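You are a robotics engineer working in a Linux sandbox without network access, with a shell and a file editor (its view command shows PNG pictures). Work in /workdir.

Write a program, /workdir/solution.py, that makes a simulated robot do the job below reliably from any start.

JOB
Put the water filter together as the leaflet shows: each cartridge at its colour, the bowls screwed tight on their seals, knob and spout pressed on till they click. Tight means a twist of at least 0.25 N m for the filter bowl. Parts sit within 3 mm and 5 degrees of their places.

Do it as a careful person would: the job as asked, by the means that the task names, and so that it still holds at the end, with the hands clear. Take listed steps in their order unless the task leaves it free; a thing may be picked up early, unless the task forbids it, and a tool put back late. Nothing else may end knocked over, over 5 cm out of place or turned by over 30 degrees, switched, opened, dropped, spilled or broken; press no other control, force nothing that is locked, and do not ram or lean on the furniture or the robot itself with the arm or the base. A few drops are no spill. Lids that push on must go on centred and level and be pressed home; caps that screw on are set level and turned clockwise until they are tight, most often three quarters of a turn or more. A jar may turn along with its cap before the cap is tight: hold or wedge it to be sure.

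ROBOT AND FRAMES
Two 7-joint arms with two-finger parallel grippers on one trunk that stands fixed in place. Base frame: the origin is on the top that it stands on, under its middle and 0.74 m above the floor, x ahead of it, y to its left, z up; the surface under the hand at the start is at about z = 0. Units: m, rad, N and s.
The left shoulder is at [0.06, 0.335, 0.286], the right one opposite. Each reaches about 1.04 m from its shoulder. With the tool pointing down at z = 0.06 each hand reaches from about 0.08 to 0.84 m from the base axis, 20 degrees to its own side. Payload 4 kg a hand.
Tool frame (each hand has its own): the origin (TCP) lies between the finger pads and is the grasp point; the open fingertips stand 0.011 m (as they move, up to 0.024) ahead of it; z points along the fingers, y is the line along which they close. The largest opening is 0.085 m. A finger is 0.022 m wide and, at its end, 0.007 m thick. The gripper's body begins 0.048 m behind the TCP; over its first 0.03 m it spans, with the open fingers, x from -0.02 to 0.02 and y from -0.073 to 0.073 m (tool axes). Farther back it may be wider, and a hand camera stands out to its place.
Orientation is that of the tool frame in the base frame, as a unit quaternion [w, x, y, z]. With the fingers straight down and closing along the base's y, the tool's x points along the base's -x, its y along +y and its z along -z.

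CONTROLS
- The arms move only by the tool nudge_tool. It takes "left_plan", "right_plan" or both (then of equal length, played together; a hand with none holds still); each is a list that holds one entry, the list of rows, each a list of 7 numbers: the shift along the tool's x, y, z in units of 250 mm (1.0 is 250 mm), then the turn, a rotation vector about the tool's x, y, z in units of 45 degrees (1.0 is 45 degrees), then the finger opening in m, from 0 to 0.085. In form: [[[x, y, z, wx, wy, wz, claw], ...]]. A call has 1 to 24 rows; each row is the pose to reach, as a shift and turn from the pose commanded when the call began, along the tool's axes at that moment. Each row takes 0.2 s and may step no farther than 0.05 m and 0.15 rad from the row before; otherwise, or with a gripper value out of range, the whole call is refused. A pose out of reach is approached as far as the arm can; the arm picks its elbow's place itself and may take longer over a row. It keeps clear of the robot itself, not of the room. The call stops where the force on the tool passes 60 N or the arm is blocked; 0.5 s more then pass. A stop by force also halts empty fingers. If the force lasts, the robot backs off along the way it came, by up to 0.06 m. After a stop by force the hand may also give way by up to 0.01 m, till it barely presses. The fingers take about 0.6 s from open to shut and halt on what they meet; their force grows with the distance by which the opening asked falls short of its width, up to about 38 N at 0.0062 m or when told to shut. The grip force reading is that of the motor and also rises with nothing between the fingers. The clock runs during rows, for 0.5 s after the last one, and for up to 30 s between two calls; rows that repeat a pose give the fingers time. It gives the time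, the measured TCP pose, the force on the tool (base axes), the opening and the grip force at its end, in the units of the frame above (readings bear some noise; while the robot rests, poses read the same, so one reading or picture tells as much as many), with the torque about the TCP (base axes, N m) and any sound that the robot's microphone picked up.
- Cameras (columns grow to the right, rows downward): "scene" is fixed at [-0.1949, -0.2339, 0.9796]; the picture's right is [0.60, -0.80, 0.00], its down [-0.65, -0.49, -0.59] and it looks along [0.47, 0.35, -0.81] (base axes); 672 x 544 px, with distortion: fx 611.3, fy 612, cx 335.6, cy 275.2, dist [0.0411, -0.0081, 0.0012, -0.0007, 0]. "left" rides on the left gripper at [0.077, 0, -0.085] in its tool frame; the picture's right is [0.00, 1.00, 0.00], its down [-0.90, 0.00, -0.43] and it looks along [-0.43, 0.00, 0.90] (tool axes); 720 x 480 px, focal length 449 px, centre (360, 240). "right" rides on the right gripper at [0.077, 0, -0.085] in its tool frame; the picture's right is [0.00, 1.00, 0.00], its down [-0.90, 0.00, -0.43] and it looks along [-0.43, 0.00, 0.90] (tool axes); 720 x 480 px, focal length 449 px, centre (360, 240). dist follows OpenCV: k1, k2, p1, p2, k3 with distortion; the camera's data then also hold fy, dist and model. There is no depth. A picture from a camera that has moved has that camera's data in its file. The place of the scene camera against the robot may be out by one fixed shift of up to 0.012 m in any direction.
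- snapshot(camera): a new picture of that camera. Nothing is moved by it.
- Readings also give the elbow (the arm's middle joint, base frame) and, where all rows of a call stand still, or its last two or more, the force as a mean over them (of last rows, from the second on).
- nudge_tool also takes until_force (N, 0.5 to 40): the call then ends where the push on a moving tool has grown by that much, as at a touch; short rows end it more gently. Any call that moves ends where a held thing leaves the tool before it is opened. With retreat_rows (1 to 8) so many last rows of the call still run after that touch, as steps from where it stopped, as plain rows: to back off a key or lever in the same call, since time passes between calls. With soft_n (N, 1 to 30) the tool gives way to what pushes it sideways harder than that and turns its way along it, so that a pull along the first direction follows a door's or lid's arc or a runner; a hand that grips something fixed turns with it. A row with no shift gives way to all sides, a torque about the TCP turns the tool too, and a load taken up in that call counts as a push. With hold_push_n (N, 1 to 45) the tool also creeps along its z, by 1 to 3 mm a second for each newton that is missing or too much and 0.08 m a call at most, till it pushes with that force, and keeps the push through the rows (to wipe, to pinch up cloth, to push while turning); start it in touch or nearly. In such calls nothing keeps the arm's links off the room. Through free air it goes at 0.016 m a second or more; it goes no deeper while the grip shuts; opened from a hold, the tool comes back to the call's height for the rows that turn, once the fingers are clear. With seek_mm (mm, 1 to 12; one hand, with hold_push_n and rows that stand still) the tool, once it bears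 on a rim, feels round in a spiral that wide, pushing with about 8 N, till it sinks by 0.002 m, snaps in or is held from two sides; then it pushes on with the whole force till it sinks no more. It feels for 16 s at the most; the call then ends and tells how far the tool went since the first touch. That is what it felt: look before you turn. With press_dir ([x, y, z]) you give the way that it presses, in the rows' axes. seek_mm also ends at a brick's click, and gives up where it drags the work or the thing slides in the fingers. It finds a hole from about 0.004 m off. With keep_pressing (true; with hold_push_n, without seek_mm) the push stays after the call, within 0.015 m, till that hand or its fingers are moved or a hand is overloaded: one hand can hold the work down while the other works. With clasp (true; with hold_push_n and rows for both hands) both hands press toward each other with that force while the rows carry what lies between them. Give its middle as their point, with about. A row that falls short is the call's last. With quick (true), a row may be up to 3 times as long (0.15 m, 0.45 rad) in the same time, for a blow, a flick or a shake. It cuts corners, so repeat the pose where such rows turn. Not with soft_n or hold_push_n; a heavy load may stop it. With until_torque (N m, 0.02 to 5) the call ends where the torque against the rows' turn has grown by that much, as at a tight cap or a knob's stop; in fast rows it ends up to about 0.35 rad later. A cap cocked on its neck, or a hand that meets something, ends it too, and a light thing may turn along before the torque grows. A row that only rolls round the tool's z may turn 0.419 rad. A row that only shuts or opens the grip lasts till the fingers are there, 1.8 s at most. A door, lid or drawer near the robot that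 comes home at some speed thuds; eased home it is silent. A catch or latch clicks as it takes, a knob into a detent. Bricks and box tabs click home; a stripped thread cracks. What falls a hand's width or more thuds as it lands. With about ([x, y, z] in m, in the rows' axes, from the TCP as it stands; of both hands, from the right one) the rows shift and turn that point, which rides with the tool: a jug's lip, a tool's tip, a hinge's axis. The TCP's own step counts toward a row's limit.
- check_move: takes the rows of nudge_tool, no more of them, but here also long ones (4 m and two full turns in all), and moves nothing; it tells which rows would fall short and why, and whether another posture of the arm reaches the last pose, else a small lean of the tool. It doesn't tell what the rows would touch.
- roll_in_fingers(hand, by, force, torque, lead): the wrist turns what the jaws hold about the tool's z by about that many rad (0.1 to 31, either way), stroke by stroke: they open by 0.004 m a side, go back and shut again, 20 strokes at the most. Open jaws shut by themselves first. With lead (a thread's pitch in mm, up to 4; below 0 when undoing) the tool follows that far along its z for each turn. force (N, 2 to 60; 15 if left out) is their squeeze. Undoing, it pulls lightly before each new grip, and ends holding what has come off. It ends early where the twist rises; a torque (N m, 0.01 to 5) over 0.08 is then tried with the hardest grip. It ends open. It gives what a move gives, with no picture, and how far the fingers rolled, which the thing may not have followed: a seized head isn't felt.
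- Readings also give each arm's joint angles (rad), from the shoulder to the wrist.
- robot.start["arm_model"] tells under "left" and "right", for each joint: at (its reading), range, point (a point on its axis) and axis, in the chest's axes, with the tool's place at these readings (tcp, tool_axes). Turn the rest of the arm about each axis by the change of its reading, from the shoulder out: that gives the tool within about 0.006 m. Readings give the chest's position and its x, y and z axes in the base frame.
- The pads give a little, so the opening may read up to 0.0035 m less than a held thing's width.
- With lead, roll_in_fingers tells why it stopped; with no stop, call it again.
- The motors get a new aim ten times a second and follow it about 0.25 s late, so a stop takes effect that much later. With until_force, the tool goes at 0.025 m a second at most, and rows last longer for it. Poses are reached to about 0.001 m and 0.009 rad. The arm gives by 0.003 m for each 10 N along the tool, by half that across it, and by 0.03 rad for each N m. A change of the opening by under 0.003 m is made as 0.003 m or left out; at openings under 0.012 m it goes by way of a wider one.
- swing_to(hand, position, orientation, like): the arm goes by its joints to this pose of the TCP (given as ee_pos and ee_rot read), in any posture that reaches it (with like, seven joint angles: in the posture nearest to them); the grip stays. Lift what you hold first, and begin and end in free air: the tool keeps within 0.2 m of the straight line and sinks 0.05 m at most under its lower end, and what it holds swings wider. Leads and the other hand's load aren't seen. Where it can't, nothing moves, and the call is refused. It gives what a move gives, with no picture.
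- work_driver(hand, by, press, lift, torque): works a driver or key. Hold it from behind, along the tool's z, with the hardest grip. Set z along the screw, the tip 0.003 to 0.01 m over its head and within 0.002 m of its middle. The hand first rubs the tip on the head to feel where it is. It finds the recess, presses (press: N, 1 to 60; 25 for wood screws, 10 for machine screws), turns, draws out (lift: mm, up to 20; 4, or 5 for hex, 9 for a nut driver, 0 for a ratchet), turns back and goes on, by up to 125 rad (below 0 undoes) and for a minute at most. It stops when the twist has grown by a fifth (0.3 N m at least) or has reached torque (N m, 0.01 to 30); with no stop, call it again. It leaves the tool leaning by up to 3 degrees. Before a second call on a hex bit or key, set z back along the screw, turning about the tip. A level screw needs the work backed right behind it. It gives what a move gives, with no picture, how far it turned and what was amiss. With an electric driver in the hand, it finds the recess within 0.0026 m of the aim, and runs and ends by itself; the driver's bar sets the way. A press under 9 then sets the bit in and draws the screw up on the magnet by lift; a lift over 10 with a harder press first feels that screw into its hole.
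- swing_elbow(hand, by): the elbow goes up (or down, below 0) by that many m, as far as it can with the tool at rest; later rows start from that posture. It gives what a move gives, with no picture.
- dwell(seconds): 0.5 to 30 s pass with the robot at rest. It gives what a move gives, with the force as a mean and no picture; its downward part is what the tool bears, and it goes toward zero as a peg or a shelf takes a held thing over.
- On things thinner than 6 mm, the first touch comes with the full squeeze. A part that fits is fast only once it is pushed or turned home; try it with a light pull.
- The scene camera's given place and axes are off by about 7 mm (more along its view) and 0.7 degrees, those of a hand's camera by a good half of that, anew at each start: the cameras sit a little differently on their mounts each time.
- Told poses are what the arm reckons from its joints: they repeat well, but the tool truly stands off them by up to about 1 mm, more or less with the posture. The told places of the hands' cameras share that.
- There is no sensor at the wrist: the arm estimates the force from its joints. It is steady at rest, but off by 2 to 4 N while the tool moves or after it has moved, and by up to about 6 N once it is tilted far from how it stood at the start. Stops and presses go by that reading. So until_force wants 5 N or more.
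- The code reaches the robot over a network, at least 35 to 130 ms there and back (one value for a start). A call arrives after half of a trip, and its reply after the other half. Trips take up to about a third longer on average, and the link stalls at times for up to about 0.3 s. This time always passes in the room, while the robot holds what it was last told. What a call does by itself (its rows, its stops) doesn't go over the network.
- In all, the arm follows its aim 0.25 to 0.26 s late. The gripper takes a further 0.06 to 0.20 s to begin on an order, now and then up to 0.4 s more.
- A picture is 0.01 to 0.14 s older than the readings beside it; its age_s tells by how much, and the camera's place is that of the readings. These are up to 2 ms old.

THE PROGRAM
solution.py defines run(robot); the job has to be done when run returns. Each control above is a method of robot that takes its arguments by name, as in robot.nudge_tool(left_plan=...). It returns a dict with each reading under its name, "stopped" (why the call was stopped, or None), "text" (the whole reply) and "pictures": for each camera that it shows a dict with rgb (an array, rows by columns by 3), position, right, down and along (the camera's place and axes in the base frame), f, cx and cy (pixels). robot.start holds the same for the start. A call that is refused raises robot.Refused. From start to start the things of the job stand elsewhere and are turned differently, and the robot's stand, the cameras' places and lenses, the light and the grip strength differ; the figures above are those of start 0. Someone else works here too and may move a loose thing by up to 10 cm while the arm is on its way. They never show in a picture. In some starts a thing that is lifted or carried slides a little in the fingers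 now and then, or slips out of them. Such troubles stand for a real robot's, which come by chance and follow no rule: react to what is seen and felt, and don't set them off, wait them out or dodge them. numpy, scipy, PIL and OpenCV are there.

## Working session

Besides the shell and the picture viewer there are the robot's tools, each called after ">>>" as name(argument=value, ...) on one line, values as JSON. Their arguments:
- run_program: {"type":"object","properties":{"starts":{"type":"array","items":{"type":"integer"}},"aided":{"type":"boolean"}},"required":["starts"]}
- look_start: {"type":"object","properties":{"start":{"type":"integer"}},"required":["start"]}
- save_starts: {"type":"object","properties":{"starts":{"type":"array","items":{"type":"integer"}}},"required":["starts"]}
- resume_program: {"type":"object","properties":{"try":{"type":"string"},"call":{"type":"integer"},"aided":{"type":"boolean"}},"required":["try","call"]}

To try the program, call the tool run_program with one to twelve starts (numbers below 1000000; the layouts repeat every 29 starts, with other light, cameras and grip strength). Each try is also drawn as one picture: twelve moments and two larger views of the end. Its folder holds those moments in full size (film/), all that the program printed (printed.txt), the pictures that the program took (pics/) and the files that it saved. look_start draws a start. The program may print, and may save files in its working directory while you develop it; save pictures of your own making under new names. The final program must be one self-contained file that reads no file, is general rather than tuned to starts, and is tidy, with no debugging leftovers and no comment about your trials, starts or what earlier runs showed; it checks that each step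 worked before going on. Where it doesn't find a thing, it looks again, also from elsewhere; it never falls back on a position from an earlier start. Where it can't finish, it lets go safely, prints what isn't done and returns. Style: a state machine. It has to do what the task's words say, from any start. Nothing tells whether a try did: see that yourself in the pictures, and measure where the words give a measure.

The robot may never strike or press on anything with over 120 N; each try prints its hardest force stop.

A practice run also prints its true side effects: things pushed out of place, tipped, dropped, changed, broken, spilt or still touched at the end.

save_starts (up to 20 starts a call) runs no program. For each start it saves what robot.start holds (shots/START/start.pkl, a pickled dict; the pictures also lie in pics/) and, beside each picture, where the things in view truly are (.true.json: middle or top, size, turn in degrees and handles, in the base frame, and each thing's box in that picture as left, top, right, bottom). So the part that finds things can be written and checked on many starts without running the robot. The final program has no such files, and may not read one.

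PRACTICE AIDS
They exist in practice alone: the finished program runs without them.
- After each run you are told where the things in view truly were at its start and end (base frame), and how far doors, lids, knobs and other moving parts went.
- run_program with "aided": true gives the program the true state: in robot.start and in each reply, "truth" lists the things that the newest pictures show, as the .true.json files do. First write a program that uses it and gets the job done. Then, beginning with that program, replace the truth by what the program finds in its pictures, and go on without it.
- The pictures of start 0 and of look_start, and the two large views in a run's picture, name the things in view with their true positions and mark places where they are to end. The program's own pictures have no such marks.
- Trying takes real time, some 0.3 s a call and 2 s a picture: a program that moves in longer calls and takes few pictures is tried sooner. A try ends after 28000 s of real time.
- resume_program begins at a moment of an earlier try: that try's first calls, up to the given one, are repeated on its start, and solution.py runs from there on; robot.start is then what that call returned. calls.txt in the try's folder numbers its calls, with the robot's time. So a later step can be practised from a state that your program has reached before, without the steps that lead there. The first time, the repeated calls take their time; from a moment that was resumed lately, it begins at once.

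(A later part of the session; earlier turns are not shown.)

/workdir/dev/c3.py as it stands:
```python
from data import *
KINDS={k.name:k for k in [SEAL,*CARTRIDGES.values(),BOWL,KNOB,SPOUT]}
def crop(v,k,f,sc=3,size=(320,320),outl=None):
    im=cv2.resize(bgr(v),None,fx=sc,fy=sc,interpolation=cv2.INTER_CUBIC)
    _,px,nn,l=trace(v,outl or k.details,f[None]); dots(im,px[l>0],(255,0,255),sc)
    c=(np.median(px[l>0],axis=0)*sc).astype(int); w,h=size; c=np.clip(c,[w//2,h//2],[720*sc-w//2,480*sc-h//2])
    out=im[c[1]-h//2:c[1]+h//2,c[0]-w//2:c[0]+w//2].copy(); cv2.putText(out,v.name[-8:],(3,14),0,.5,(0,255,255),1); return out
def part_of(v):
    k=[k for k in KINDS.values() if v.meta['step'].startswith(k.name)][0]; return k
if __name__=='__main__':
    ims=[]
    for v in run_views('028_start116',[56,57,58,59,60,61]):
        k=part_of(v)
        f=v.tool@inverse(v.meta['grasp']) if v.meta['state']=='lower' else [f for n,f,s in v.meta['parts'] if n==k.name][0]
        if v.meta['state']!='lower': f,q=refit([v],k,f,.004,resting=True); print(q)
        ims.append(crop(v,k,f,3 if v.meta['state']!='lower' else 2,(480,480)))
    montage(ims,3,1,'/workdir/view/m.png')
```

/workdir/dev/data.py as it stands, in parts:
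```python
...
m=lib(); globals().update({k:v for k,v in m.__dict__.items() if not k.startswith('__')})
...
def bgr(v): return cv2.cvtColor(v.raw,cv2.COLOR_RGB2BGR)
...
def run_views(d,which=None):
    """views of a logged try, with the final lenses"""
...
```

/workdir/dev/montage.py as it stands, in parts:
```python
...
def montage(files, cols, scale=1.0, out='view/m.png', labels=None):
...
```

>>> run_program(starts=[116,117,118,119,121,122], aided=true)

```text
start 116: the program ran to its end; ended at 857 s after 386 calls; force stops 0; side effects: none; picture: runs/030_start116/film.png
truly, at the start (base frame, m): rubber seal middle [0.244, 0.319, 0.023], turned -87.0 degrees; white cartridge middle [0.452, 0.507, 0.052], turned -85.0 degrees; rubber seal middle [0.248, 0.24, 0.023], turned -87.0 degrees; green cartridge middle [0.326, 0.573, 0.052], turned 80.0 degrees; rubber seal middle [0.252, 0.16, 0.023], turned -87.0 degrees; black cartridge middle [0.177, 0.42, 0.052], turned -42.0 degrees; filter bowl middle [0.193, -0.097, 0.028], turned -83.0 degrees; filter bowl middle [0.413, -0.061, 0.028], turned 94.0 degrees; filter bowl middle [0.447, -0.258, 0.028], turned 146.0 degrees; spout middle [0.257, 0.055, 0.086], turned 3.0 degrees; tap knob middle [0.12, 0.05, 0.013], turned 103.0 degrees; leaflet middle [0.627, 0.27, 0.133], turned -97.0 degrees; parts board middle [0.249, 0.208, 0.016], turned -87.0 degrees
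truly, at the end (base frame, m): rubber seal middle [0.287, 0.306, 0.023], turned -93.0 degrees; white cartridge middle [0.395, 0.328, 0.086], turned -104.0 degrees; rubber seal middle [0.285, 0.226, 0.023], turned -90.0 degrees; green cartridge middle [0.394, 0.24, 0.086], turned 27.0 degrees; rubber seal middle [0.25, 0.155, 0.016], turned -78.0 degrees; black cartridge middle [0.395, 0.152, 0.086], turned -12.0 degrees; filter bowl middle [0.395, 0.24, 0.093], turned -169.0 degrees; filter bowl middle [0.395, 0.328, 0.093], turned -146.0 degrees; filter bowl middle [0.395, 0.152, 0.093], turned -159.0 degrees; spout middle [0.385, 0.065, 0.111], turned -90.0 degrees; tap knob middle [0.368, 0.065, 0.055], turned 139.0 degrees
The water filter is put together.
setbacks 1

start 117: the program ran to its end; ended at 907 s after 561 calls; force stops 0; side effects: none; picture: runs/030_start117/film.png
truly, at the start (base frame, m): rubber seal middle [0.261, 0.2, 0.023], turned -100.0 degrees; white cartridge middle [0.449, 0.344, 0.052], turned 166.0 degrees; rubber seal middle [0.247, 0.121, 0.023], turned -100.0 degrees; green cartridge middle [0.421, 0.448, 0.052], turned -64.0 degrees; rubber seal middle [0.234, 0.042, 0.023], turned -100.0 degrees; black cartridge middle [0.338, 0.38, 0.052], turned -111.0 degrees; filter bowl middle [0.242, -0.243, 0.028], turned -123.0 degrees; filter bowl middle [0.529, -0.096, 0.028], turned -104.0 degrees; filter bowl middle [0.424, -0.234, 0.028], turned -99.0 degrees; spout middle [0.216, -0.061, 0.086], turned -10.0 degrees; tap knob middle [0.119, -0.104, 0.013], turned -70.0 degrees; parts board middle [0.242, 0.089, 0.016], turned -100.0 degrees; leaflet middle [0.637, 0.226, 0.133], turned -98.0 degrees
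truly, at the end (base frame, m): rubber seal middle [0.261, 0.2, 0.023], turned -100.0 degrees; white cartridge middle [0.449, 0.344, 0.052], turned 166.0 degrees; rubber seal middle [0.247, 0.121, 0.023], turned -100.0 degrees; green cartridge middle [0.421, 0.448, 0.052], turned -64.0 degrees; rubber seal middle [0.234, 0.042, 0.023], turned -100.0 degrees; black cartridge middle [0.338, 0.38, 0.052], turned -111.0 degrees; filter bowl middle [0.242, -0.243, 0.028], turned -123.0 degrees; filter bowl middle [0.529, -0.096, 0.028], turned -104.0 degrees; filter bowl middle [0.424, -0.234, 0.028], turned -99.0 degrees; spout middle [0.351, -0.032, 0.044], turned -93.0 degrees; tap knob middle [0.368, -0.035, 0.055], turned -41.0 degrees
Not done: spout, finding the spout.
setbacks 1

start 118: the program ran to its end; ended at 168 s after 101 calls; force stops 0; side effects: none; picture: runs/030_start118/film.png
truly, at the start (base frame, m): rubber seal middle [0.237, 0.281, 0.023], turned -99.0 degrees; white cartridge middle [0.369, 0.466, 0.052], turned -106.0 degrees; rubber seal middle [0.224, 0.202, 0.023], turned -99.0 degrees; green cartridge middle [0.448, 0.367, 0.052], turned -94.0 degrees; rubber seal middle [0.212, 0.123, 0.023], turned -99.0 degrees; black cartridge middle [0.282, 0.43, 0.052], turned -21.0 degrees; filter bowl middle [0.271, -0.188, 0.028], turned -38.0 degrees; filter bowl middle [0.538, -0.117, 0.028], turned 99.0 degrees; filter bowl middle [0.438, -0.242, 0.028], turned -36.0 degrees; spout middle [0.196, 0.02, 0.086], turned -9.0 degrees; tap knob middle [0.205, -0.09, 0.013], turned -5.0 degrees; leaflet middle [0.647, 0.191, 0.133], turned -83.0 degrees; parts board middle [0.219, 0.171, 0.016], turned -99.0 degrees
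truly, at the end (base frame, m): rubber seal middle [0.237, 0.281, 0.023], turned -99.0 degrees; white cartridge middle [0.369, 0.466, 0.052], turned -106.0 degrees; rubber seal middle [0.225, 0.202, 0.023], turned -99.0 degrees; green cartridge middle [0.448, 0.367, 0.052], turned -94.0 degrees; rubber seal middle [0.212, 0.123, 0.023], turned -99.0 degrees; black cartridge middle [0.282, 0.43, 0.052], turned -21.0 degrees; filter bowl middle [0.271, -0.188, 0.028], turned -38.0 degrees; filter bowl middle [0.538, -0.117, 0.028], turned 99.0 degrees; filter bowl middle [0.438, -0.242, 0.028], turned -36.0 degrees; spout middle [0.385, 0.016, 0.111], turned -91.0 degrees; tap knob middle [0.205, -0.09, 0.013], turned -5.0 degrees
The water filter is put together.
setbacks 0

start 119: the program ran to its end; ended at 700 s after 347 calls; force stops 0; side effects: none; picture: runs/030_start119/film.png
truly, at the start (base frame, m): rubber seal middle [0.292, 0.28, 0.023], turned -94.0 degrees; white cartridge middle [0.496, 0.353, 0.052], turned 177.0 degrees; rubber seal middle [0.286, 0.201, 0.023], turned -94.0 degrees; green cartridge middle [0.418, 0.454, 0.052], turned -77.0 degrees; rubber seal middle [0.28, 0.121, 0.023], turned -94.0 degrees; black cartridge middle [0.269, 0.413, 0.052], turned -76.0 degrees; filter bowl middle [0.153, 0.013, 0.028], turned 107.0 degrees; filter bowl middle [0.339, -0.086, 0.054], turned -117.0 degrees; filter bowl middle [0.253, -0.19, 0.028], turned -80.0 degrees; spout middle [0.272, 0.017, 0.086], turned -4.0 degrees; tap knob middle [0.191, 0.088, 0.013], turned 166.0 degrees; leaflet middle [0.654, 0.239, 0.133], turned -87.0 degrees; parts board middle [0.284, 0.169, 0.016], turned -94.0 degrees
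truly, at the end (base frame, m): rubber seal middle [0.292, 0.28, 0.023], turned -94.0 degrees; white cartridge middle [0.496, 0.353, 0.052], turned 177.0 degrees; rubber seal middle [0.286, 0.201, 0.023], turned -94.0 degrees; green cartridge middle [0.418, 0.454, 0.052], turned -77.0 degrees; rubber seal middle [0.28, 0.121, 0.023], turned -94.0 degrees; black cartridge middle [0.269, 0.413, 0.052], turned -76.0 degrees; filter bowl middle [0.156, 0.206, 0.054], turned -17.0 degrees; filter bowl middle [0.339, -0.086, 0.054], turned -117.0 degrees; filter bowl middle [0.253, -0.19, 0.028], turned -80.0 degrees; spout middle [0.272, 0.017, 0.086], turned -4.0 degrees; tap knob middle [0.191, 0.088, 0.013], turned 166.0 degrees
Not done: bowl at the white neck, bowl at the green neck, bowl at the black neck.
setbacks 1

start 121: the program ran to its end; ended at 205 s after 121 calls; force stops 0; side effects: none; picture: runs/030_start121/film.png
truly, at the start (base frame, m): rubber seal middle [0.271, 0.286, 0.023], turned -95.0 degrees; white cartridge middle [0.505, 0.273, 0.052], turned 111.0 degrees; rubber seal middle [0.264, 0.207, 0.023], turned -95.0 degrees; green cartridge middle [0.37, 0.518, 0.052], turned -95.0 degrees; rubber seal middle [0.257, 0.127, 0.023], turned -95.0 degrees; black cartridge middle [0.352, 0.343, 0.052], turned -20.0 degrees; filter bowl middle [0.167, -0.169, 0.028], turned 8.0 degrees; filter bowl middle [0.485, -0.14, 0.028], turned -33.0 degrees; filter bowl middle [0.34, -0.212, 0.028], turned -72.0 degrees; spout middle [0.248, 0.023, 0.086], turned -5.0 degrees; tap knob middle [0.282, -0.074, 0.013], turned -175.0 degrees; parts board middle [0.261, 0.175, 0.016], turned -95.0 degrees; leaflet middle [0.665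, 0.073, 0.133], turned -88.0 degrees
truly, at the end (base frame, m): rubber seal middle [0.271, 0.287, 0.023], turned -95.0 degrees; white cartridge middle [0.505, 0.273, 0.052], turned 111.0 degrees; rubber seal middle [0.264, 0.207, 0.023], turned -95.0 degrees; green cartridge middle [0.37, 0.518, 0.052], turned -95.0 degrees; rubber seal middle [0.257, 0.127, 0.023], turned -95.0 degrees; black cartridge middle [0.352, 0.343, 0.052], turned -20.0 degrees; filter bowl middle [0.167, -0.169, 0.028], turned 8.0 degrees; filter bowl middle [0.485, -0.14, 0.028], turned -33.0 degrees; filter bowl middle [0.34, -0.212, 0.028], turned -72.0 degrees; spout middle [0.385, -0.034, 0.111], turned -91.0 degrees; tap knob middle [0.368, -0.035, 0.055], turned -158.0 degrees
The water filter is put together.
setbacks 0

start 122: the program ran to its end; ended at 691 s after 429 calls; force stops 0; side effects: none; picture: runs/030_start122/film.png
truly, at the start (base frame, m): rubber seal middle [0.19, 0.288, 0.023], turned -85.0 degrees; white cartridge middle [0.323, 0.459, 0.052], turned 26.0 degrees; rubber seal middle [0.197, 0.208, 0.023], turned -85.0 degrees; green cartridge middle [0.392, 0.543, 0.052], turned -153.0 degrees; rubber seal middle [0.205, 0.128, 0.023], turned -85.0 degrees; black cartridge middle [0.241, 0.378, 0.052], turned 33.0 degrees; filter bowl middle [0.07, -0.171, 0.028], turned 171.0 degrees; filter bowl middle [0.437, -0.146, 0.028], turned 107.0 degrees; filter bowl middle [0.497, -0.262, 0.028], turned -174.0 degrees; spout middle [0.215, 0.024, 0.086], turned 5.0 degrees; tap knob middle [0.099, 0.01, 0.013], turned 119.0 degrees; leaflet middle [0.568, 0.174, 0.133], turned -78.0 degrees
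truly, at the end (base frame, m): rubber seal middle [0.2, 0.064, 0.023], turned -68.0 degrees; white cartridge middle [0.323, 0.459, 0.052], turned 26.0 degrees; rubber seal middle [0.229, -0.011, 0.023], turned -69.0 degrees; green cartridge middle [0.392, 0.543, 0.052], turned -153.0 degrees; rubber seal middle [0.258, -0.085, 0.023], turned -69.0 degrees; black cartridge middle [0.241, 0.378, 0.052], turned 33.0 degrees; filter bowl middle [0.07, -0.171, 0.028], turned 171.0 degrees; filter bowl middle [0.437, -0.146, 0.028], turned 107.0 degrees; filter bowl middle [0.497, -0.262, 0.028], turned -174.0 degrees; spout middle [0.257, -0.155, 0.086], turned -85.0 degrees; tap knob middle [0.099, 0.01, 0.013], turned 119.0 degrees
Not done: spout, finding the spout.
setbacks 2
```

```bash
cd /workdir; head -1 runs/030_start117/log.txt; for n in 117 118 121 122; do echo == $n; cut -c1-150 runs/030_start$n/log.txt | grep -v swing| tail -n +13 | head -45; done
```

```text
/workdir/runs/030_start117
== 117
 122.6    left head [393.4, 139.6, -0.9] -89.8 lens [0.3, 1.0, -2.2] [-0.4, -4.9, -3.4]
 122.6    right head [395.1, 140.1, 0.2] -89.96 lens [4.6, 2.4, -2.1] [3.2, -6.7, -3.2]
 122.6 examine [knob] #15
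 130.0    refit 2 share 0.92 moved 2.1 err [-2.4, -0.3, 0.2] tilt 0/0
 130.0    refit 2 share 0.90 moved 0.3 err [-2.5, -0.0, -0.5] tilt 0/0
 130.0    err [-2.5, -0.0, -0.5] tilt 0/0
 130.0 plan  #17
 130.0    left hold [0.0, 0.0, 27.0] tilt -0 on head cpu 0.4
 130.0 pick  #17
 132.9    refit 1 share 0.91 moved 0.4 err [-2.4, -0.3, -0.5] tilt 0/0
 138.8    feel short 0.6 z 27.2
 141.5    width 0.028 39.9
 141.5 bring  #18
 144.7 lower  #18
 144.7    hand: expected err [-1.1, -0.8, 0.1] tilt 0/0 fitted err [-1.4, -0.9, 0.0] tilt 0/0
 149.2    feel short 12.8 z 70.4
 151.7 check  #19
 153.5    sits share 0.87 moved 0.9 0.7 home err [-1.0, -0.5, -2.4] tilt 0/0
 153.5 snap_on [knob] #20
 159.4    feel short 9.5 z 91.6
 161.0   push 12 z 91.4 [-3.3, 3.3, 11.9]  
 162.6   push 18 z 91.2 [-4.4, 4.7, 17.6]  
 164.2   push 24 z 90.2 [-5.6, 5.9, 23.6] snap 
 165.2 examine [spout] #20
 170.6    refit 2 share 0.82 moved 2.2 err [-2.2, -0.3, -2.2] tilt 3/2 yawerr 0
 170.6    err [-2.2, -0.3, -2.2] tilt 3/2 yawerr 0
 170.6 plan  #22
 170.6    left hold [8.0, 0.0, 128.0] tilt -0 on head cpu 0.2
 170.6 pick  #22
 173.6    refit 1 share 0.74 moved 1.4 err [-3.1, -1.5, -2.2] tilt 3/2 yawerr -2
 179.4    feel short 0.7 z 136.9
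 182.1    width 0.008 42.8
 182.1 bring  #23
 185.2 lower  #23
 185.2    hand: expected err [-3.1, 0.2, -1.9] tilt 0/1 yawerr -1 fitted err [-2.5, 0.1, 3.4] tilt 4/1 yawerr -1
 189.7    feel short 35.8 z 181.2
 192.2    hand: expected err [-3.3, -0.2, 3.2] tilt 0/3 yawerr -1 fitted err [-2.2, 0.1, 3.2] tilt 1/3 yawerr -1
 196.4    feel short 32.7 z 177.6
 198.9    hand: expected err [-1.4, -1.1, 2.5] tilt 0/1 yawerr 0 fitted err [-1.9, -1.0, 5.2] tilt 3/1 yawerr 1
 203.4    feel short 37.5 z 180.7
 205.9 >> Setback in lower: the spout does not go down into its place.
 205.9 recover  #26
 208.6 search  #26
 902.9    lost ['spout']
 902.9 finish  #135
== 118
 117.0    left head [394.5, 189.4, -0.5] -90.05 lens [1.3, -2.6, -1.5] [-9.3, 2.4, -3.5]
 117.0    right head [395.4, 190.9, -0.2] -89.98 lens [0.3, 0.2, -5.0] [1.9, 2.4, 4.0]
 117.0 examine [spout] #15
 125.3    refit 2 share 0.84 moved 2.3 err [-1.5, 0.0, -2.2] tilt 3/2 yawerr -1
 125.3    err [-1.5, 0.0, -2.2] tilt 3/2 yawerr -1
 125.3 plan  #17
 125.3    left hold [8.0, 0.0, 128.0] tilt -0 on head cpu 0.2
 125.3 pick  #17
 128.1    refit 1 share 0.69 moved 1.9 err [-2.3, -1.7, -2.2] tilt 3/2 yawerr -3
 133.8    feel short 1.0 z 136.6
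 136.4    width 0.008 45.6
 136.4 bring  #18
 139.3 lower  #18
 139.3    hand: expected err [-3.2, -0.2, -0.2] tilt 0/2 yawerr 0 fitted err [-2.5, -0.9, -3.0] tilt 1/2 yawerr 0
 143.7    feel short 29.3 z 181.6
 146.0    hand: expected err [-2.2, -0.3, -3.2] tilt 0/1 yawerr -0 fitted err [-2.6, -1.1, -2.9] tilt 1/1 yawerr -0
 151.2    feel short 11.7 z 163.3
 152.8   push 12 z 163.1 [-3.1, 1.5, 11.2]  
 154.4   push 18 z 163.0 [-4.1, 2.5, 16.8]  
 155.9   push 24 z 161.9 [-11.0, 5.4, 24.3] snap 
 159.0 check  #20
 161.1    sits share 0.75 moved 1.3 2.4 home err [-1.2, -1.7, -2.0] tilt 0/0 yawerr 1
 161.1 finish  #21
 167.7 >> The water filter is put together.
== 121
 120.7    left head [395.7, 138.8, 0.4] -90.11 lens [-2.8, -3.5, 1.8] [-6.0, 4.6, 5.8]
 120.7    right head [396.2, 140.9, -0.4] -90.07 lens [-2.3, -3.3, -5.6] [-9.2, -0.9, 0.3]
 120.7 examine [knob] #15
 125.6    refit 2 share 0.82 moved 2.3 err [-0.1, -0.7, -2.2] tilt 1/0
 125.6    refit 2 share 0.75 moved 1.1 err [0.8, -0.0, -0.5] tilt 0/0
 125.6    err [0.8, -0.0, -0.5] tilt 0/0
 125.6 plan  #17
 125.6    left hold [0.0, 0.0, 27.0] tilt -0 on head cpu 0.4
 125.6 pick  #17
 132.5    refit 1 share 0.88 moved 1.2 err [0.1, -1.0, -0.5] tilt 0/0
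 138.9    feel short 0.5 z 27.1
 141.5    width 0.0282 36.8
 141.5 bring  #18
 142.8 lower  #18
 142.8    hand: expected err [0.8, -0.9, 0.3] tilt 0/0 fitted err [0.7, -0.8, 0.8] tilt 0/0
 145.7    feel short 12.5 z 70.4
 148.1 check  #19
 149.9    sits share 0.85 moved 0.6 0.5 home err [0.4, -1.1, -1.1] tilt 0/0
 149.9 snap_on [knob] #20
 154.7    feel short 10.1 z 93.5
 156.3   push 12 z 93.3 [-1.2, 3.2, 12.8]  
 157.9   push 18 z 93.2 [-2.4, 4.9, 18.7]  
 159.5   push 24 z 93.1 [-3.7, 6.1, 24.6]  
 161.1   push 30 z 93.0 [-4.5, 7.6, 30.4]  
 162.6   push 37 z 92.1 [-5.9, 9.2, 36.3] snap 
 163.6 examine [spout] #20
 169.3    refit 2 share 0.76 moved 0.9 err [0.4, -1.1, -3.0] tilt 2/2 yawerr -1
 169.3    err [0.4, -1.1, -3.0] tilt 2/2 yawerr -1
 169.3 plan  #22
 169.3    left hold [8.0, 0.0, 128.0] tilt -0 on head cpu 0.2
 169.3 pick  #22
 172.2    refit 1 share 0.65 moved 1.8 err [-0.1, -2.9, -3.0] tilt 2/2 yawerr -1
 177.9    feel short 0.7 z 135.7
 180.6    width 0.008 40.7
 180.6 bring  #23
 183.5 lower  #23
 183.5    hand: expected err [-1.6, 0.0, -2.7] tilt 0/0 yawerr -1 fitted err [-1.8, -0.2, 0.2] tilt 0/0 yawerr -1
 187.3    feel short 14.0 z 161.8
 188.9   push 12 z 161.7 [-2.4, 1.8, 11.3]  
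 190.5   push 18 z 161.6 [-3.8, 3.1, 18.4]  
 192.1   push 24 z 161.3 [-4.3, 4.0, 24.6]  
 193.7   push 30 z 159.8 [-8.3, 7.2, 29.8] snap 
 196.4 check  #24
 198.1    sits share 0.73 moved 2.1 1.5 home err [-0.1, -2.3, -1.1] tilt 0/0 yawerr 1
 198.1 finish  #25
== 122
 129.6    left head [344.9, 139.5, -1.0] -90.06 lens [-0.3, -3.3, 4.1] [-1.9, -6.1, 0.5]
 129.6    right head [345.9, 139.9, 0.4] -90.16 lens [-3.9, -1.8, 0.7] [-1.1, 2.7, 3.1]
 129.6 examine [spout] #17
 139.0    refit 2 share 0.44 moved 5.6 err [-7.3, -1.3, -3.0] tilt 2/2 yawerr -3
 139.0    err [-7.3, -1.3, -3.0] tilt 2/2 yawerr -3
 139.0 plan  #19
 139.0    right hold [8.0, 0.0, 128.0] tilt -0 on head cpu 0.2
 139.0 pick  #19
 160.1    refit 1 share 0.38 moved 1.9 err [-5.6, 0.5, -3.0] tilt 2/2 yawerr -1
 165.0    feel short 1.1 z 134.4
 167.6    width 0.008 39.9
 167.6 bring  #20
 170.8 lower  #20
 170.8    hand: expected err [-1.2, 1.9, -3.8] tilt 0/1 yawerr -4 fitted err [-3.4, 1.7, -9.3] tilt 3/1 yawerr -4
 175.2    feel short 39.0 z 194.2
 177.6    hand: expected err [-3.2, 1.6, -9.1] tilt 0/3 yawerr -4 fitted err [-6.1, 0.9, -11.7] tilt 2/3 yawerr -4
 181.7    feel short 38.1 z 194.8
 183.3    hand: expected err [-7.2, 2.3, -12.2] tilt 0/5 yawerr -4 fitted err [-8.1, 1.6, -7.1] tilt 5/5 yawerr -4
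 187.3    feel short 44.7 z 193.7
 189.7 >> Setback in lower: the spout does not go down into its place.
 189.7 recover  #23
 191.5 >> Setback in recover: the right hand fell short by 0.005 m and 0.05 rad.
 191.5 recover  #23
 194.2    feel short 30.6 z 141.5
 197.8 search  #23
 688.2    lost ['spout']
 688.2 finish  #109
 691.4 >> Not done: spout, finding the spout.
```

```bash
cd /workdir && cut -c1-150 runs/030_start116/log.txt | grep -v swing| awk '$1>205' | head -120
```

```text
 207.3    width 0.036 38.7
 207.3 bring  #28
 210.5 lower  #28
 210.5    hand: expected err [-0.0, -0.2, -0.9] tilt 0/1 fitted err [2.1, -1.6, 2.7] tilt 2/1
 215.4    feel short 17.1 z 119.9
 217.7 check  #29
 230.1    sits share 0.83 moved 1.9 0.9 home err [0.4, 1.0, -0.4] tilt 0/0
 230.1 examine [bowl at the white neck] #30
 236.2    refit 2 share 0.52 moved 2.3 err [-1.0, 0.7, 2.2] tilt 90/90 yawerr -180
 236.2    refit 2 share 0.56 moved 0.9 err [-1.2, 1.2, 0.5] tilt 90/90 yawerr -179
 236.2    err [-1.2, 1.2, 0.5] tilt 90/90 yawerr 1
 236.2 plan  #32
 236.2    left hold [0.0, 0.0, 85.0] tilt -62 on head cpu 0.3
 236.2 pick  #32
 240.1    refit 1 share 0.00 moved 0.0 err [88.8, 36.2, -0.5] tilt 90/91 yawerr 167
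 240.1 >> Setback in pick: the bowl is not where it was.
 240.1 recover  #33
 242.4 examine [bowl at the white neck] #33
 243.8 search  #34
 260.6    lost []
 260.6 examine [bowl at the white neck] #35
 278.4    refit 2 share 0.54 moved 7.5 err [-2.4, -0.8, -2.5] tilt 85/91 yawerr 3
 278.4    refit 2 share 0.54 moved 2.2 err [-1.4, -0.9, -0.5] tilt 90/91 yawerr 1
 278.4    err [-1.4, -0.9, -0.5] tilt 90/91 yawerr -179
 278.4 plan  #37
 278.4    left hold [0.0, 0.0, 72.0] tilt -50 on head cpu 0.2
 278.4 pick  #37
 288.7    refit 1 share 0.70 moved 1.6 err [0.1, -0.3, -0.5] tilt 90/91 yawerr -178
 294.2    feel short 1.0 z 28.7
 296.5    width 0.0555 34.3
 296.5 bring  #38
 309.1 lower  #38
 309.1    hand: expected err [0.0, 0.0, 0.8] tilt 0/1 fitted err [0.4, 1.2, -0.2] tilt 2/1
 317.0    feel short 11.5 z 120.6
 319.3 check  #39
 319.3 screw [bowl at the white neck] #39
 323.8    feel short 0.6 z 136.6
 373.2   roll 12.008 None z 131.1 
 414.9   roll 6.807 the twist at the wrist rose to the torque asked for z 127.6 
 421.3    feel short 7.8 z 169.9
 422.2 examine [bowl at the green neck] #39
 430.6    refit 2 share 0.60 moved 1.2 err [1.9, 0.6, -2.5] tilt 94/90 yawerr 0
 430.6    refit 2 share 0.70 moved 0.1 err [1.8, 0.6, 0.5] tilt 90/90 yawerr 1
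 430.6    err [1.8, 0.6, 0.5] tilt 90/90 yawerr 1
 430.6 plan  #41
 430.6    left hold [0.0, 0.0, 30.0] tilt -130 STAGING [341.0, 547.0, 28.0] cpu 2.0
 430.6 pick  #41
 436.1    refit 1 share 0.48 moved 3.5 err [4.6, 0.5, 0.5] tilt 90/90 yawerr -1
 441.6    feel short 0.7 z 28.1
 443.9    width 0.0573 38.6
 443.9 bring  #42
 453.1 lower  #42
 453.1    hand: expected err [1.9, 4.7, 0.4] tilt 90/90 yawerr 1 fitted err [-0.1, 1.4, 5.7] tilt 82/90 yawerr 1
 458.6    feel short 23.9 z 39.8
 460.9 examine [bowl at the green neck] #43
 465.8    refit 2 share 0.77 moved 0.5 err [-0.8, -0.0, -1.1] tilt 90/91 yawerr -0
 465.8    refit 2 share 0.83 moved 0.4 err [-1.0, 0.2, -0.5] tilt 90/91 yawerr -0
 465.8    err [-1.0, 0.2, -0.5] tilt 90/91 yawerr -0
 465.8 plan  #45
 465.8    right hold [0.0, 0.0, 85.0] tilt -50 on head cpu 1.1
 465.8 pick  #45
 480.8    refit 1 share 0.77 moved 0.2 err [-1.2, 0.4, -0.5] tilt 90/91 yawerr -0
 487.1    feel short 0.4 z 28.2
 489.6    width 0.0561 35.6
 489.6 bring  #46
 499.2 lower  #46
 499.2    hand: expected err [0.7, -0.6, 0.4] tilt 0/0 fitted err [0.7, -1.8, 1.1] tilt 1/0
 507.4    feel short 12.9 z 133.3
 509.7 check  #47
 509.7 screw [bowl at the green neck] #47
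 516.0    feel short 0.4 z 136.7
 565.1   roll 12.008 None z 132.0 
 615.0   roll 6.859 the twist at the wrist rose to the torque asked for z 129.5 
 621.6    feel short 8.1 z 170.0
 622.4 examine [bowl at the black neck] #47
 629.3    refit 2 share 0.59 moved 3.9 err [-1.7, -1.9, 0.9] tilt 86/90 yawerr 180
 629.3    refit 2 share 0.55 moved 1.1 err [-2.0, -2.1, 0.5] tilt 90/90 yawerr -179
 629.3    err [-2.0, -2.1, 0.5] tilt 90/90 yawerr 1
 629.3 plan  #49
 629.3    right hold [0.0, 0.0, 72.0] tilt 50 on head cpu 0.2
 629.3 pick  #49
 632.3    refit 1 share 0.55 moved 4.5 err [-1.5, 1.1, 0.5] tilt 90/90 yawerr -1
 638.6    feel short 0.7 z 28.2
 641.1    width 0.0567 35.9
 641.1 bring  #50
 648.1 lower  #50
 648.1    hand: expected err [-0.4, 0.0, 0.1] tilt 0/0 fitted err [0.0, -2.1, -3.6] tilt 3/0
 657.8    feel short 9.5 z 120.8
 660.7 check  #51
 660.7 screw [bowl at the black neck] #51
 666.5    feel short 0.5 z 136.7
 715.4   roll 12.008 None z 132.0 
 755.6   roll 6.318 the twist at the wrist rose to the torque asked for z 128.9 
 761.8    feel short 7.8 z 169.7
 763.3 examine [knob] #51
 781.5    refit 2 share 0.93 moved 1.4 err [0.8, 0.6, -0.8] tilt 1/0
 781.5    refit 2 share 0.91 moved 0.2 err [0.9, 0.5, -0.5] tilt 0/0
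 781.5    err [0.9, 0.5, -0.5] tilt 0/0
 781.5 plan  #53
 781.5    left hold [-8.0, 0.0, 30.0] tilt -30 on head cpu 0.3
 781.5 pick  #53
 784.4    refit 1 share 0.96 moved 0.7 err [1.6, 0.7, -0.5] tilt 0/0
 789.9    feel short 0.9 z 30.0
 792.4    width 0.0279 33.5
 792.4 bring  #54
 795.3 lower  #54
 795.3    hand: expected err [-0.2, 0.4, -0.1] tilt 0/0 fitted err [0.9, 1.1, -0.1] tilt 1/0
 798.2    feel short 12.8 z 73.5
 800.5 check  #55
 803.7    sits share 0.76 moved 1.2 0.4 home err [0.6, 0.9, -1.9] tilt 0/0
 803.7 snap_on [knob] #56
 810.3    feel short 9.7 z 92.3
 811.8   push 12 z 92.1 [0.4, 2.5, 11.1]  
 813.4   push 18 z 91.9 [-0.9, 3.7, 17.7]  
 814.9   push 24 z 90.9 [-2.7, 4.4, 22.8] snap 
 815.9 examine [spout] #56
 819.9    refit 2 share 0.75 moved 0.6 err [-1.3, 0.2, -3.1] tilt 3/2 yawerr -1
 819.9    err [-1.3, 0.2, -3.1] tilt 3/2 yawerr -1
 819.9 plan  #58
 819.9    left hold [8.0, 0.0, 128.0] tilt -0 on head cpu 0.1
```

```bash
cd /workdir/dev && cat > c6.py <<'E'
from c3 import *
ims=[]
for a in sys.argv[1:]:
    d,ii=a.split(':')
    for v in run_views(d,[int(i) for i in ii.split(',')]):
        im=bgr(v); cv2.putText(im,v.name[-8:]+' '+v.meta['state'],(3,18),0,.6,(0,255,255),2); ims.append(im)
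montage(ims,3 if len(ims)>4 else 2,0.7 if len(ims)>4 else 1,'/workdir/view/m.png')
E
python c6.py 030_start122:17,18,19,20 030_start117:20,21,22,23,25
```

```text
(no output)
```

View /workdir/view/m.png

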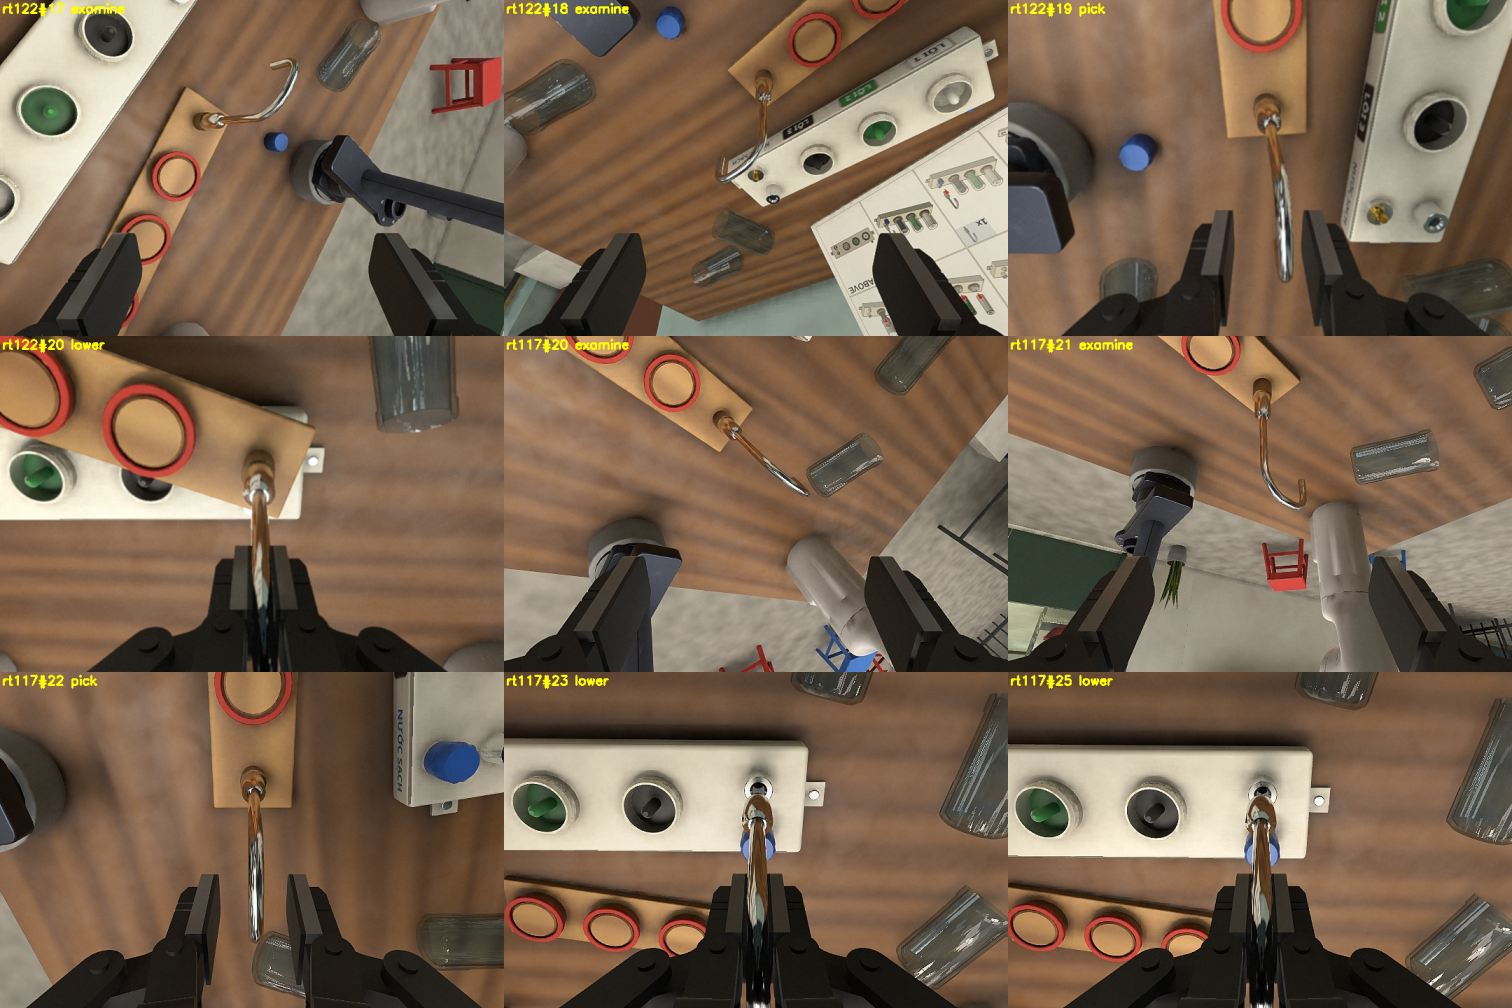

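```bash
cd /workdir && ls -la . src dev runs | head -120 && wc -l src/*
```

```text
.:
total 144
drwxr-xr-x 10 agent agent   4096 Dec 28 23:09 .
drwxr-xr-x 22 root  root    4096 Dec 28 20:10 ..
drwx------  3 agent agent   4096 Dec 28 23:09 .config
drwxr-xr-x  2 agent agent   4096 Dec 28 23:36 dev
drwxr-xr-x  2 agent agent   4096 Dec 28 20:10 pics
drwxr-xr-x 49 agent agent   4096 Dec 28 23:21 runs
drwxr-xr-x 31 agent agent   4096 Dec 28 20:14 shots
-rw-r--r--  1 agent agent 103517 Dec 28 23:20 solution.py
drwxr-xr-x  2 agent agent   4096 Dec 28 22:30 src
drwxr-xr-x  3 agent agent   4096 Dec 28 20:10 start0
drwxr-xr-x  2 agent agent   4096 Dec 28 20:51 view

dev:
total 168
drwxr-xr-x  2 agent agent 4096 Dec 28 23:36 .
drwxr-xr-x 10 agent agent 4096 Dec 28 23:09 ..
-rw-r--r--  1 agent agent 3206 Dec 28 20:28 base.py
-rw-r--r--  1 agent agent  242 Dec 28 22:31 build.sh
-rw-r--r--  1 agent agent  890 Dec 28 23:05 c1.py
-rw-r--r--  1 agent agent  725 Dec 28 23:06 c2.py
-rw-r--r--  1 agent agent 1076 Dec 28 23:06 c3.py
-rw-r--r--  1 agent agent  608 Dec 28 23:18 c4.py
-rw-r--r--  1 agent agent 1327 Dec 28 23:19 c5.py
-rw-r--r--  1 agent agent  320 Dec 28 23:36 c6.py
-rw-r--r--  1 agent agent 1747 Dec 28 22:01 col.py
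-rw-r--r--  1 agent agent 2199 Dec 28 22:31 data.py
-rw-r--r--  1 agent agent  407 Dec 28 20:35 fake.py
-rw-r--r--  1 agent agent 4149 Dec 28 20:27 geo0.py
-rw-r--r--  1 agent agent 5185 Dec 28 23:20 hooks.py
-rw-r--r--  1 agent agent  398 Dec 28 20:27 k0.pkl
-rw-r--r--  1 agent agent 2102 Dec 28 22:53 kin.py
-rw-r--r--  1 agent agent  239 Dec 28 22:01 m1.py
-rw-r--r--  1 agent agent  747 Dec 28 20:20 montage.py
-rw-r--r--  1 agent agent   50 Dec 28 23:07 o_ks.py
-rw-r--r--  1 agent agent  436 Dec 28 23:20 o_mix.py
-rw-r--r--  1 agent agent   46 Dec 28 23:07 o_noseal.py
-rw-r--r--  1 agent agent   46 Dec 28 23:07 o_s.py
-rw-r--r--  1 agent agent 1008 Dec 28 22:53 p1.py
-rw-r--r--  1 agent agent  948 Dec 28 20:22 t1.py
-rw-r--r--  1 agent agent 1640 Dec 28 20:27 t2.py
-rw-r--r--  1 agent agent 1490 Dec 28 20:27 t3.py
-rw-r--r--  1 agent agent 1037 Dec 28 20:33 t4.py
-rw-r--r--  1 agent agent  409 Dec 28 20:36 t5.py
-rw-r--r--  1 agent agent 1246 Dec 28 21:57 t6.py
-rw-r--r--  1 agent agent  557 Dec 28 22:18 v1.py
-rw-r--r--  1 agent agent 1662 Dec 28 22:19 v2.py
-rw-r--r--  1 agent agent 1715 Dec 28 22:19 v3.py
-rw-r--r--  1 agent agent 2390 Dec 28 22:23 v4.py
-rw-r--r--  1 agent agent 1796 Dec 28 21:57 x_common.py
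-rw-r--r--  1 agent agent 1033 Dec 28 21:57 x_knob_ok.py
-rw-r--r--  1 agent agent  618 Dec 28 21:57 x_run.py
-rw-r--r--  1 agent agent 2091 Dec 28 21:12 x_seal_ok.py
-rw-r--r--  1 agent agent 1736 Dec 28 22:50 x_swing.py
-rw-r--r--  1 agent agent  108 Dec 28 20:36 xb.sh

runs:
total 196
drwxr-xr-x 49 agent agent 4096 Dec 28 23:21 .
drwxr-xr-x 10 agent agent 4096 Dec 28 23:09 ..
drwxr-xr-x  4 agent agent 4096 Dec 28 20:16 003_start0
drwxr-xr-x  4 agent agent 4096 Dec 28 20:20 004_start0
drwxr-xr-x  4 agent agent 4096 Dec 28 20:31 005_start0
drwxr-xr-x  4 agent agent 4096 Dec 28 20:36 006_start0
drwxr-xr-x  4 agent agent 4096 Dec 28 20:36 007_start0
drwxr-xr-x  4 agent agent 4096 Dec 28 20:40 008_start29
drwxr-xr-x  4 agent agent 4096 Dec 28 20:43 009_start29
drwxr-xr-x  4 agent agent 4096 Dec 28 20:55 010_start58
drwxr-xr-x  4 agent agent 4096 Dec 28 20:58 011_start58
drwxr-xr-x  4 agent agent 4096 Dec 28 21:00 012_start58
drwxr-xr-x  4 agent agent 4096 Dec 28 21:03 013_start58
drwxr-xr-x  4 agent agent 4096 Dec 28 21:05 014_start58
drwxr-xr-x  4 agent agent 4096 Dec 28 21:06 015_start58
drwxr-xr-x  4 agent agent 4096 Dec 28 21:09 016_start58
drwxr-xr-x  4 agent agent 4096 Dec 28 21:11 017_start58
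drwxr-xr-x  4 agent agent 4096 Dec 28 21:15 018_start58
drwxr-xr-x  4 agent agent 4096 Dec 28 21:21 019_start58
drwxr-xr-x  4 agent agent 4096 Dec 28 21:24 020_start58
drwxr-xr-x  4 agent agent 4096 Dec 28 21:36 021_start58
drwxr-xr-x  4 agent agent 4096 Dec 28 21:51 022_start58
drwxr-xr-x  4 agent agent 4096 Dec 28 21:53 023_start58
drwxr-xr-x  4 agent agent 4096 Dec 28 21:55 024_start58
drwxr-xr-x  4 agent agent 4096 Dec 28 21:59 025_start102
drwxr-xr-x  4 agent agent 4096 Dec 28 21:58 025_start103
drwxr-xr-x  4 agent agent 4096 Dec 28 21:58 025_start106
drwxr-xr-x  4 agent agent 4096 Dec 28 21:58 025_start107
drwxr-xr-x  4 agent agent 4096 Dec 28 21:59 025_start110
drwxr-xr-x  4 agent agent 4096 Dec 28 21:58 025_start111
drwxr-xr-x  4 agent agent 4096 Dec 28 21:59 025_start114
drwxr-xr-x  4 agent agent 4096 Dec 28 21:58 025_start115
drwxr-xr-x  4 agent agent 4096 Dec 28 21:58 025_start88
drwxr-xr-x  4 agent agent 4096 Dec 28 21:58 025_start90
drwxr-xr-x  4 agent agent 4096 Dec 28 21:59 025_start93
drwxr-xr-x  4 agent agent 4096 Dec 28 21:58 025_start97
drwxr-xr-x  4 agent agent 4096 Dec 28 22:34 026_start116
drwxr-xr-x  4 agent agent 4096 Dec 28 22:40 026_start117
drwxr-xr-x  4 agent agent 4096 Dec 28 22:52 027_start116
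drwxr-xr-x  4 agent agent 4096 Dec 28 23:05 028_start116
drwxr-xr-x  4 agent agent 4096 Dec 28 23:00 028_start117
drwxr-xr-x  4 agent agent 4096 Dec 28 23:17 029_start116
drwxr-xr-x  4 agent agent 4096 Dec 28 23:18 029_start117
drwxr-xr-x  4 agent agent 4096 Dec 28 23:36 030_start116
drwxr-xr-x  4 agent agent 4096 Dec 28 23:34 030_start117
drwxr-xr-x  4 agent agent 4096 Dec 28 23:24 030_start118
drwxr-xr-x  4 agent agent 4096 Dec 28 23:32 030_start119
drwxr-xr-x  4 agent agent 4096 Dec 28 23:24 030_start121
drwxr-xr-x  4 agent agent 4096 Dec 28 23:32 030_start122

src:
total 128
drwxr-xr-x  2 agent agent  4096 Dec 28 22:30 .
drwxr-xr-x 10 agent agent  4096 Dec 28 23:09 ..
-rw-r--r--  1 agent agent   294 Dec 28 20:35 00_head.py
-rw-r--r--  1 agent agent  5434 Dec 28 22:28 10_geometry.py
-rw-r--r--  1 agent agent 19446 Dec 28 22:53 20_arm.py
-rw-r--r--  1 agent agent  4852 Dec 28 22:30 30_views.py
-rw-r--r--  1 agent agent  9246 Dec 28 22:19 32_outlines.py
-rw-r--r--  1 agent agent  7457 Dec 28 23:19 40_things.py
-rw-r--r--  1 agent agent 11322 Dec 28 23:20 45_finding.py
   11 src/00_head.py
  171 src/10_geometry.py
  366 src/20_arm.py
   84 src/30_views.py
  159 src/32_outlines.py
  135 src/40_things.py
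  214 src/45_finding.py
  111 src/50_scene.py
  147 src/55_plans.py
  488 src/60_job.py
 1886 total
```

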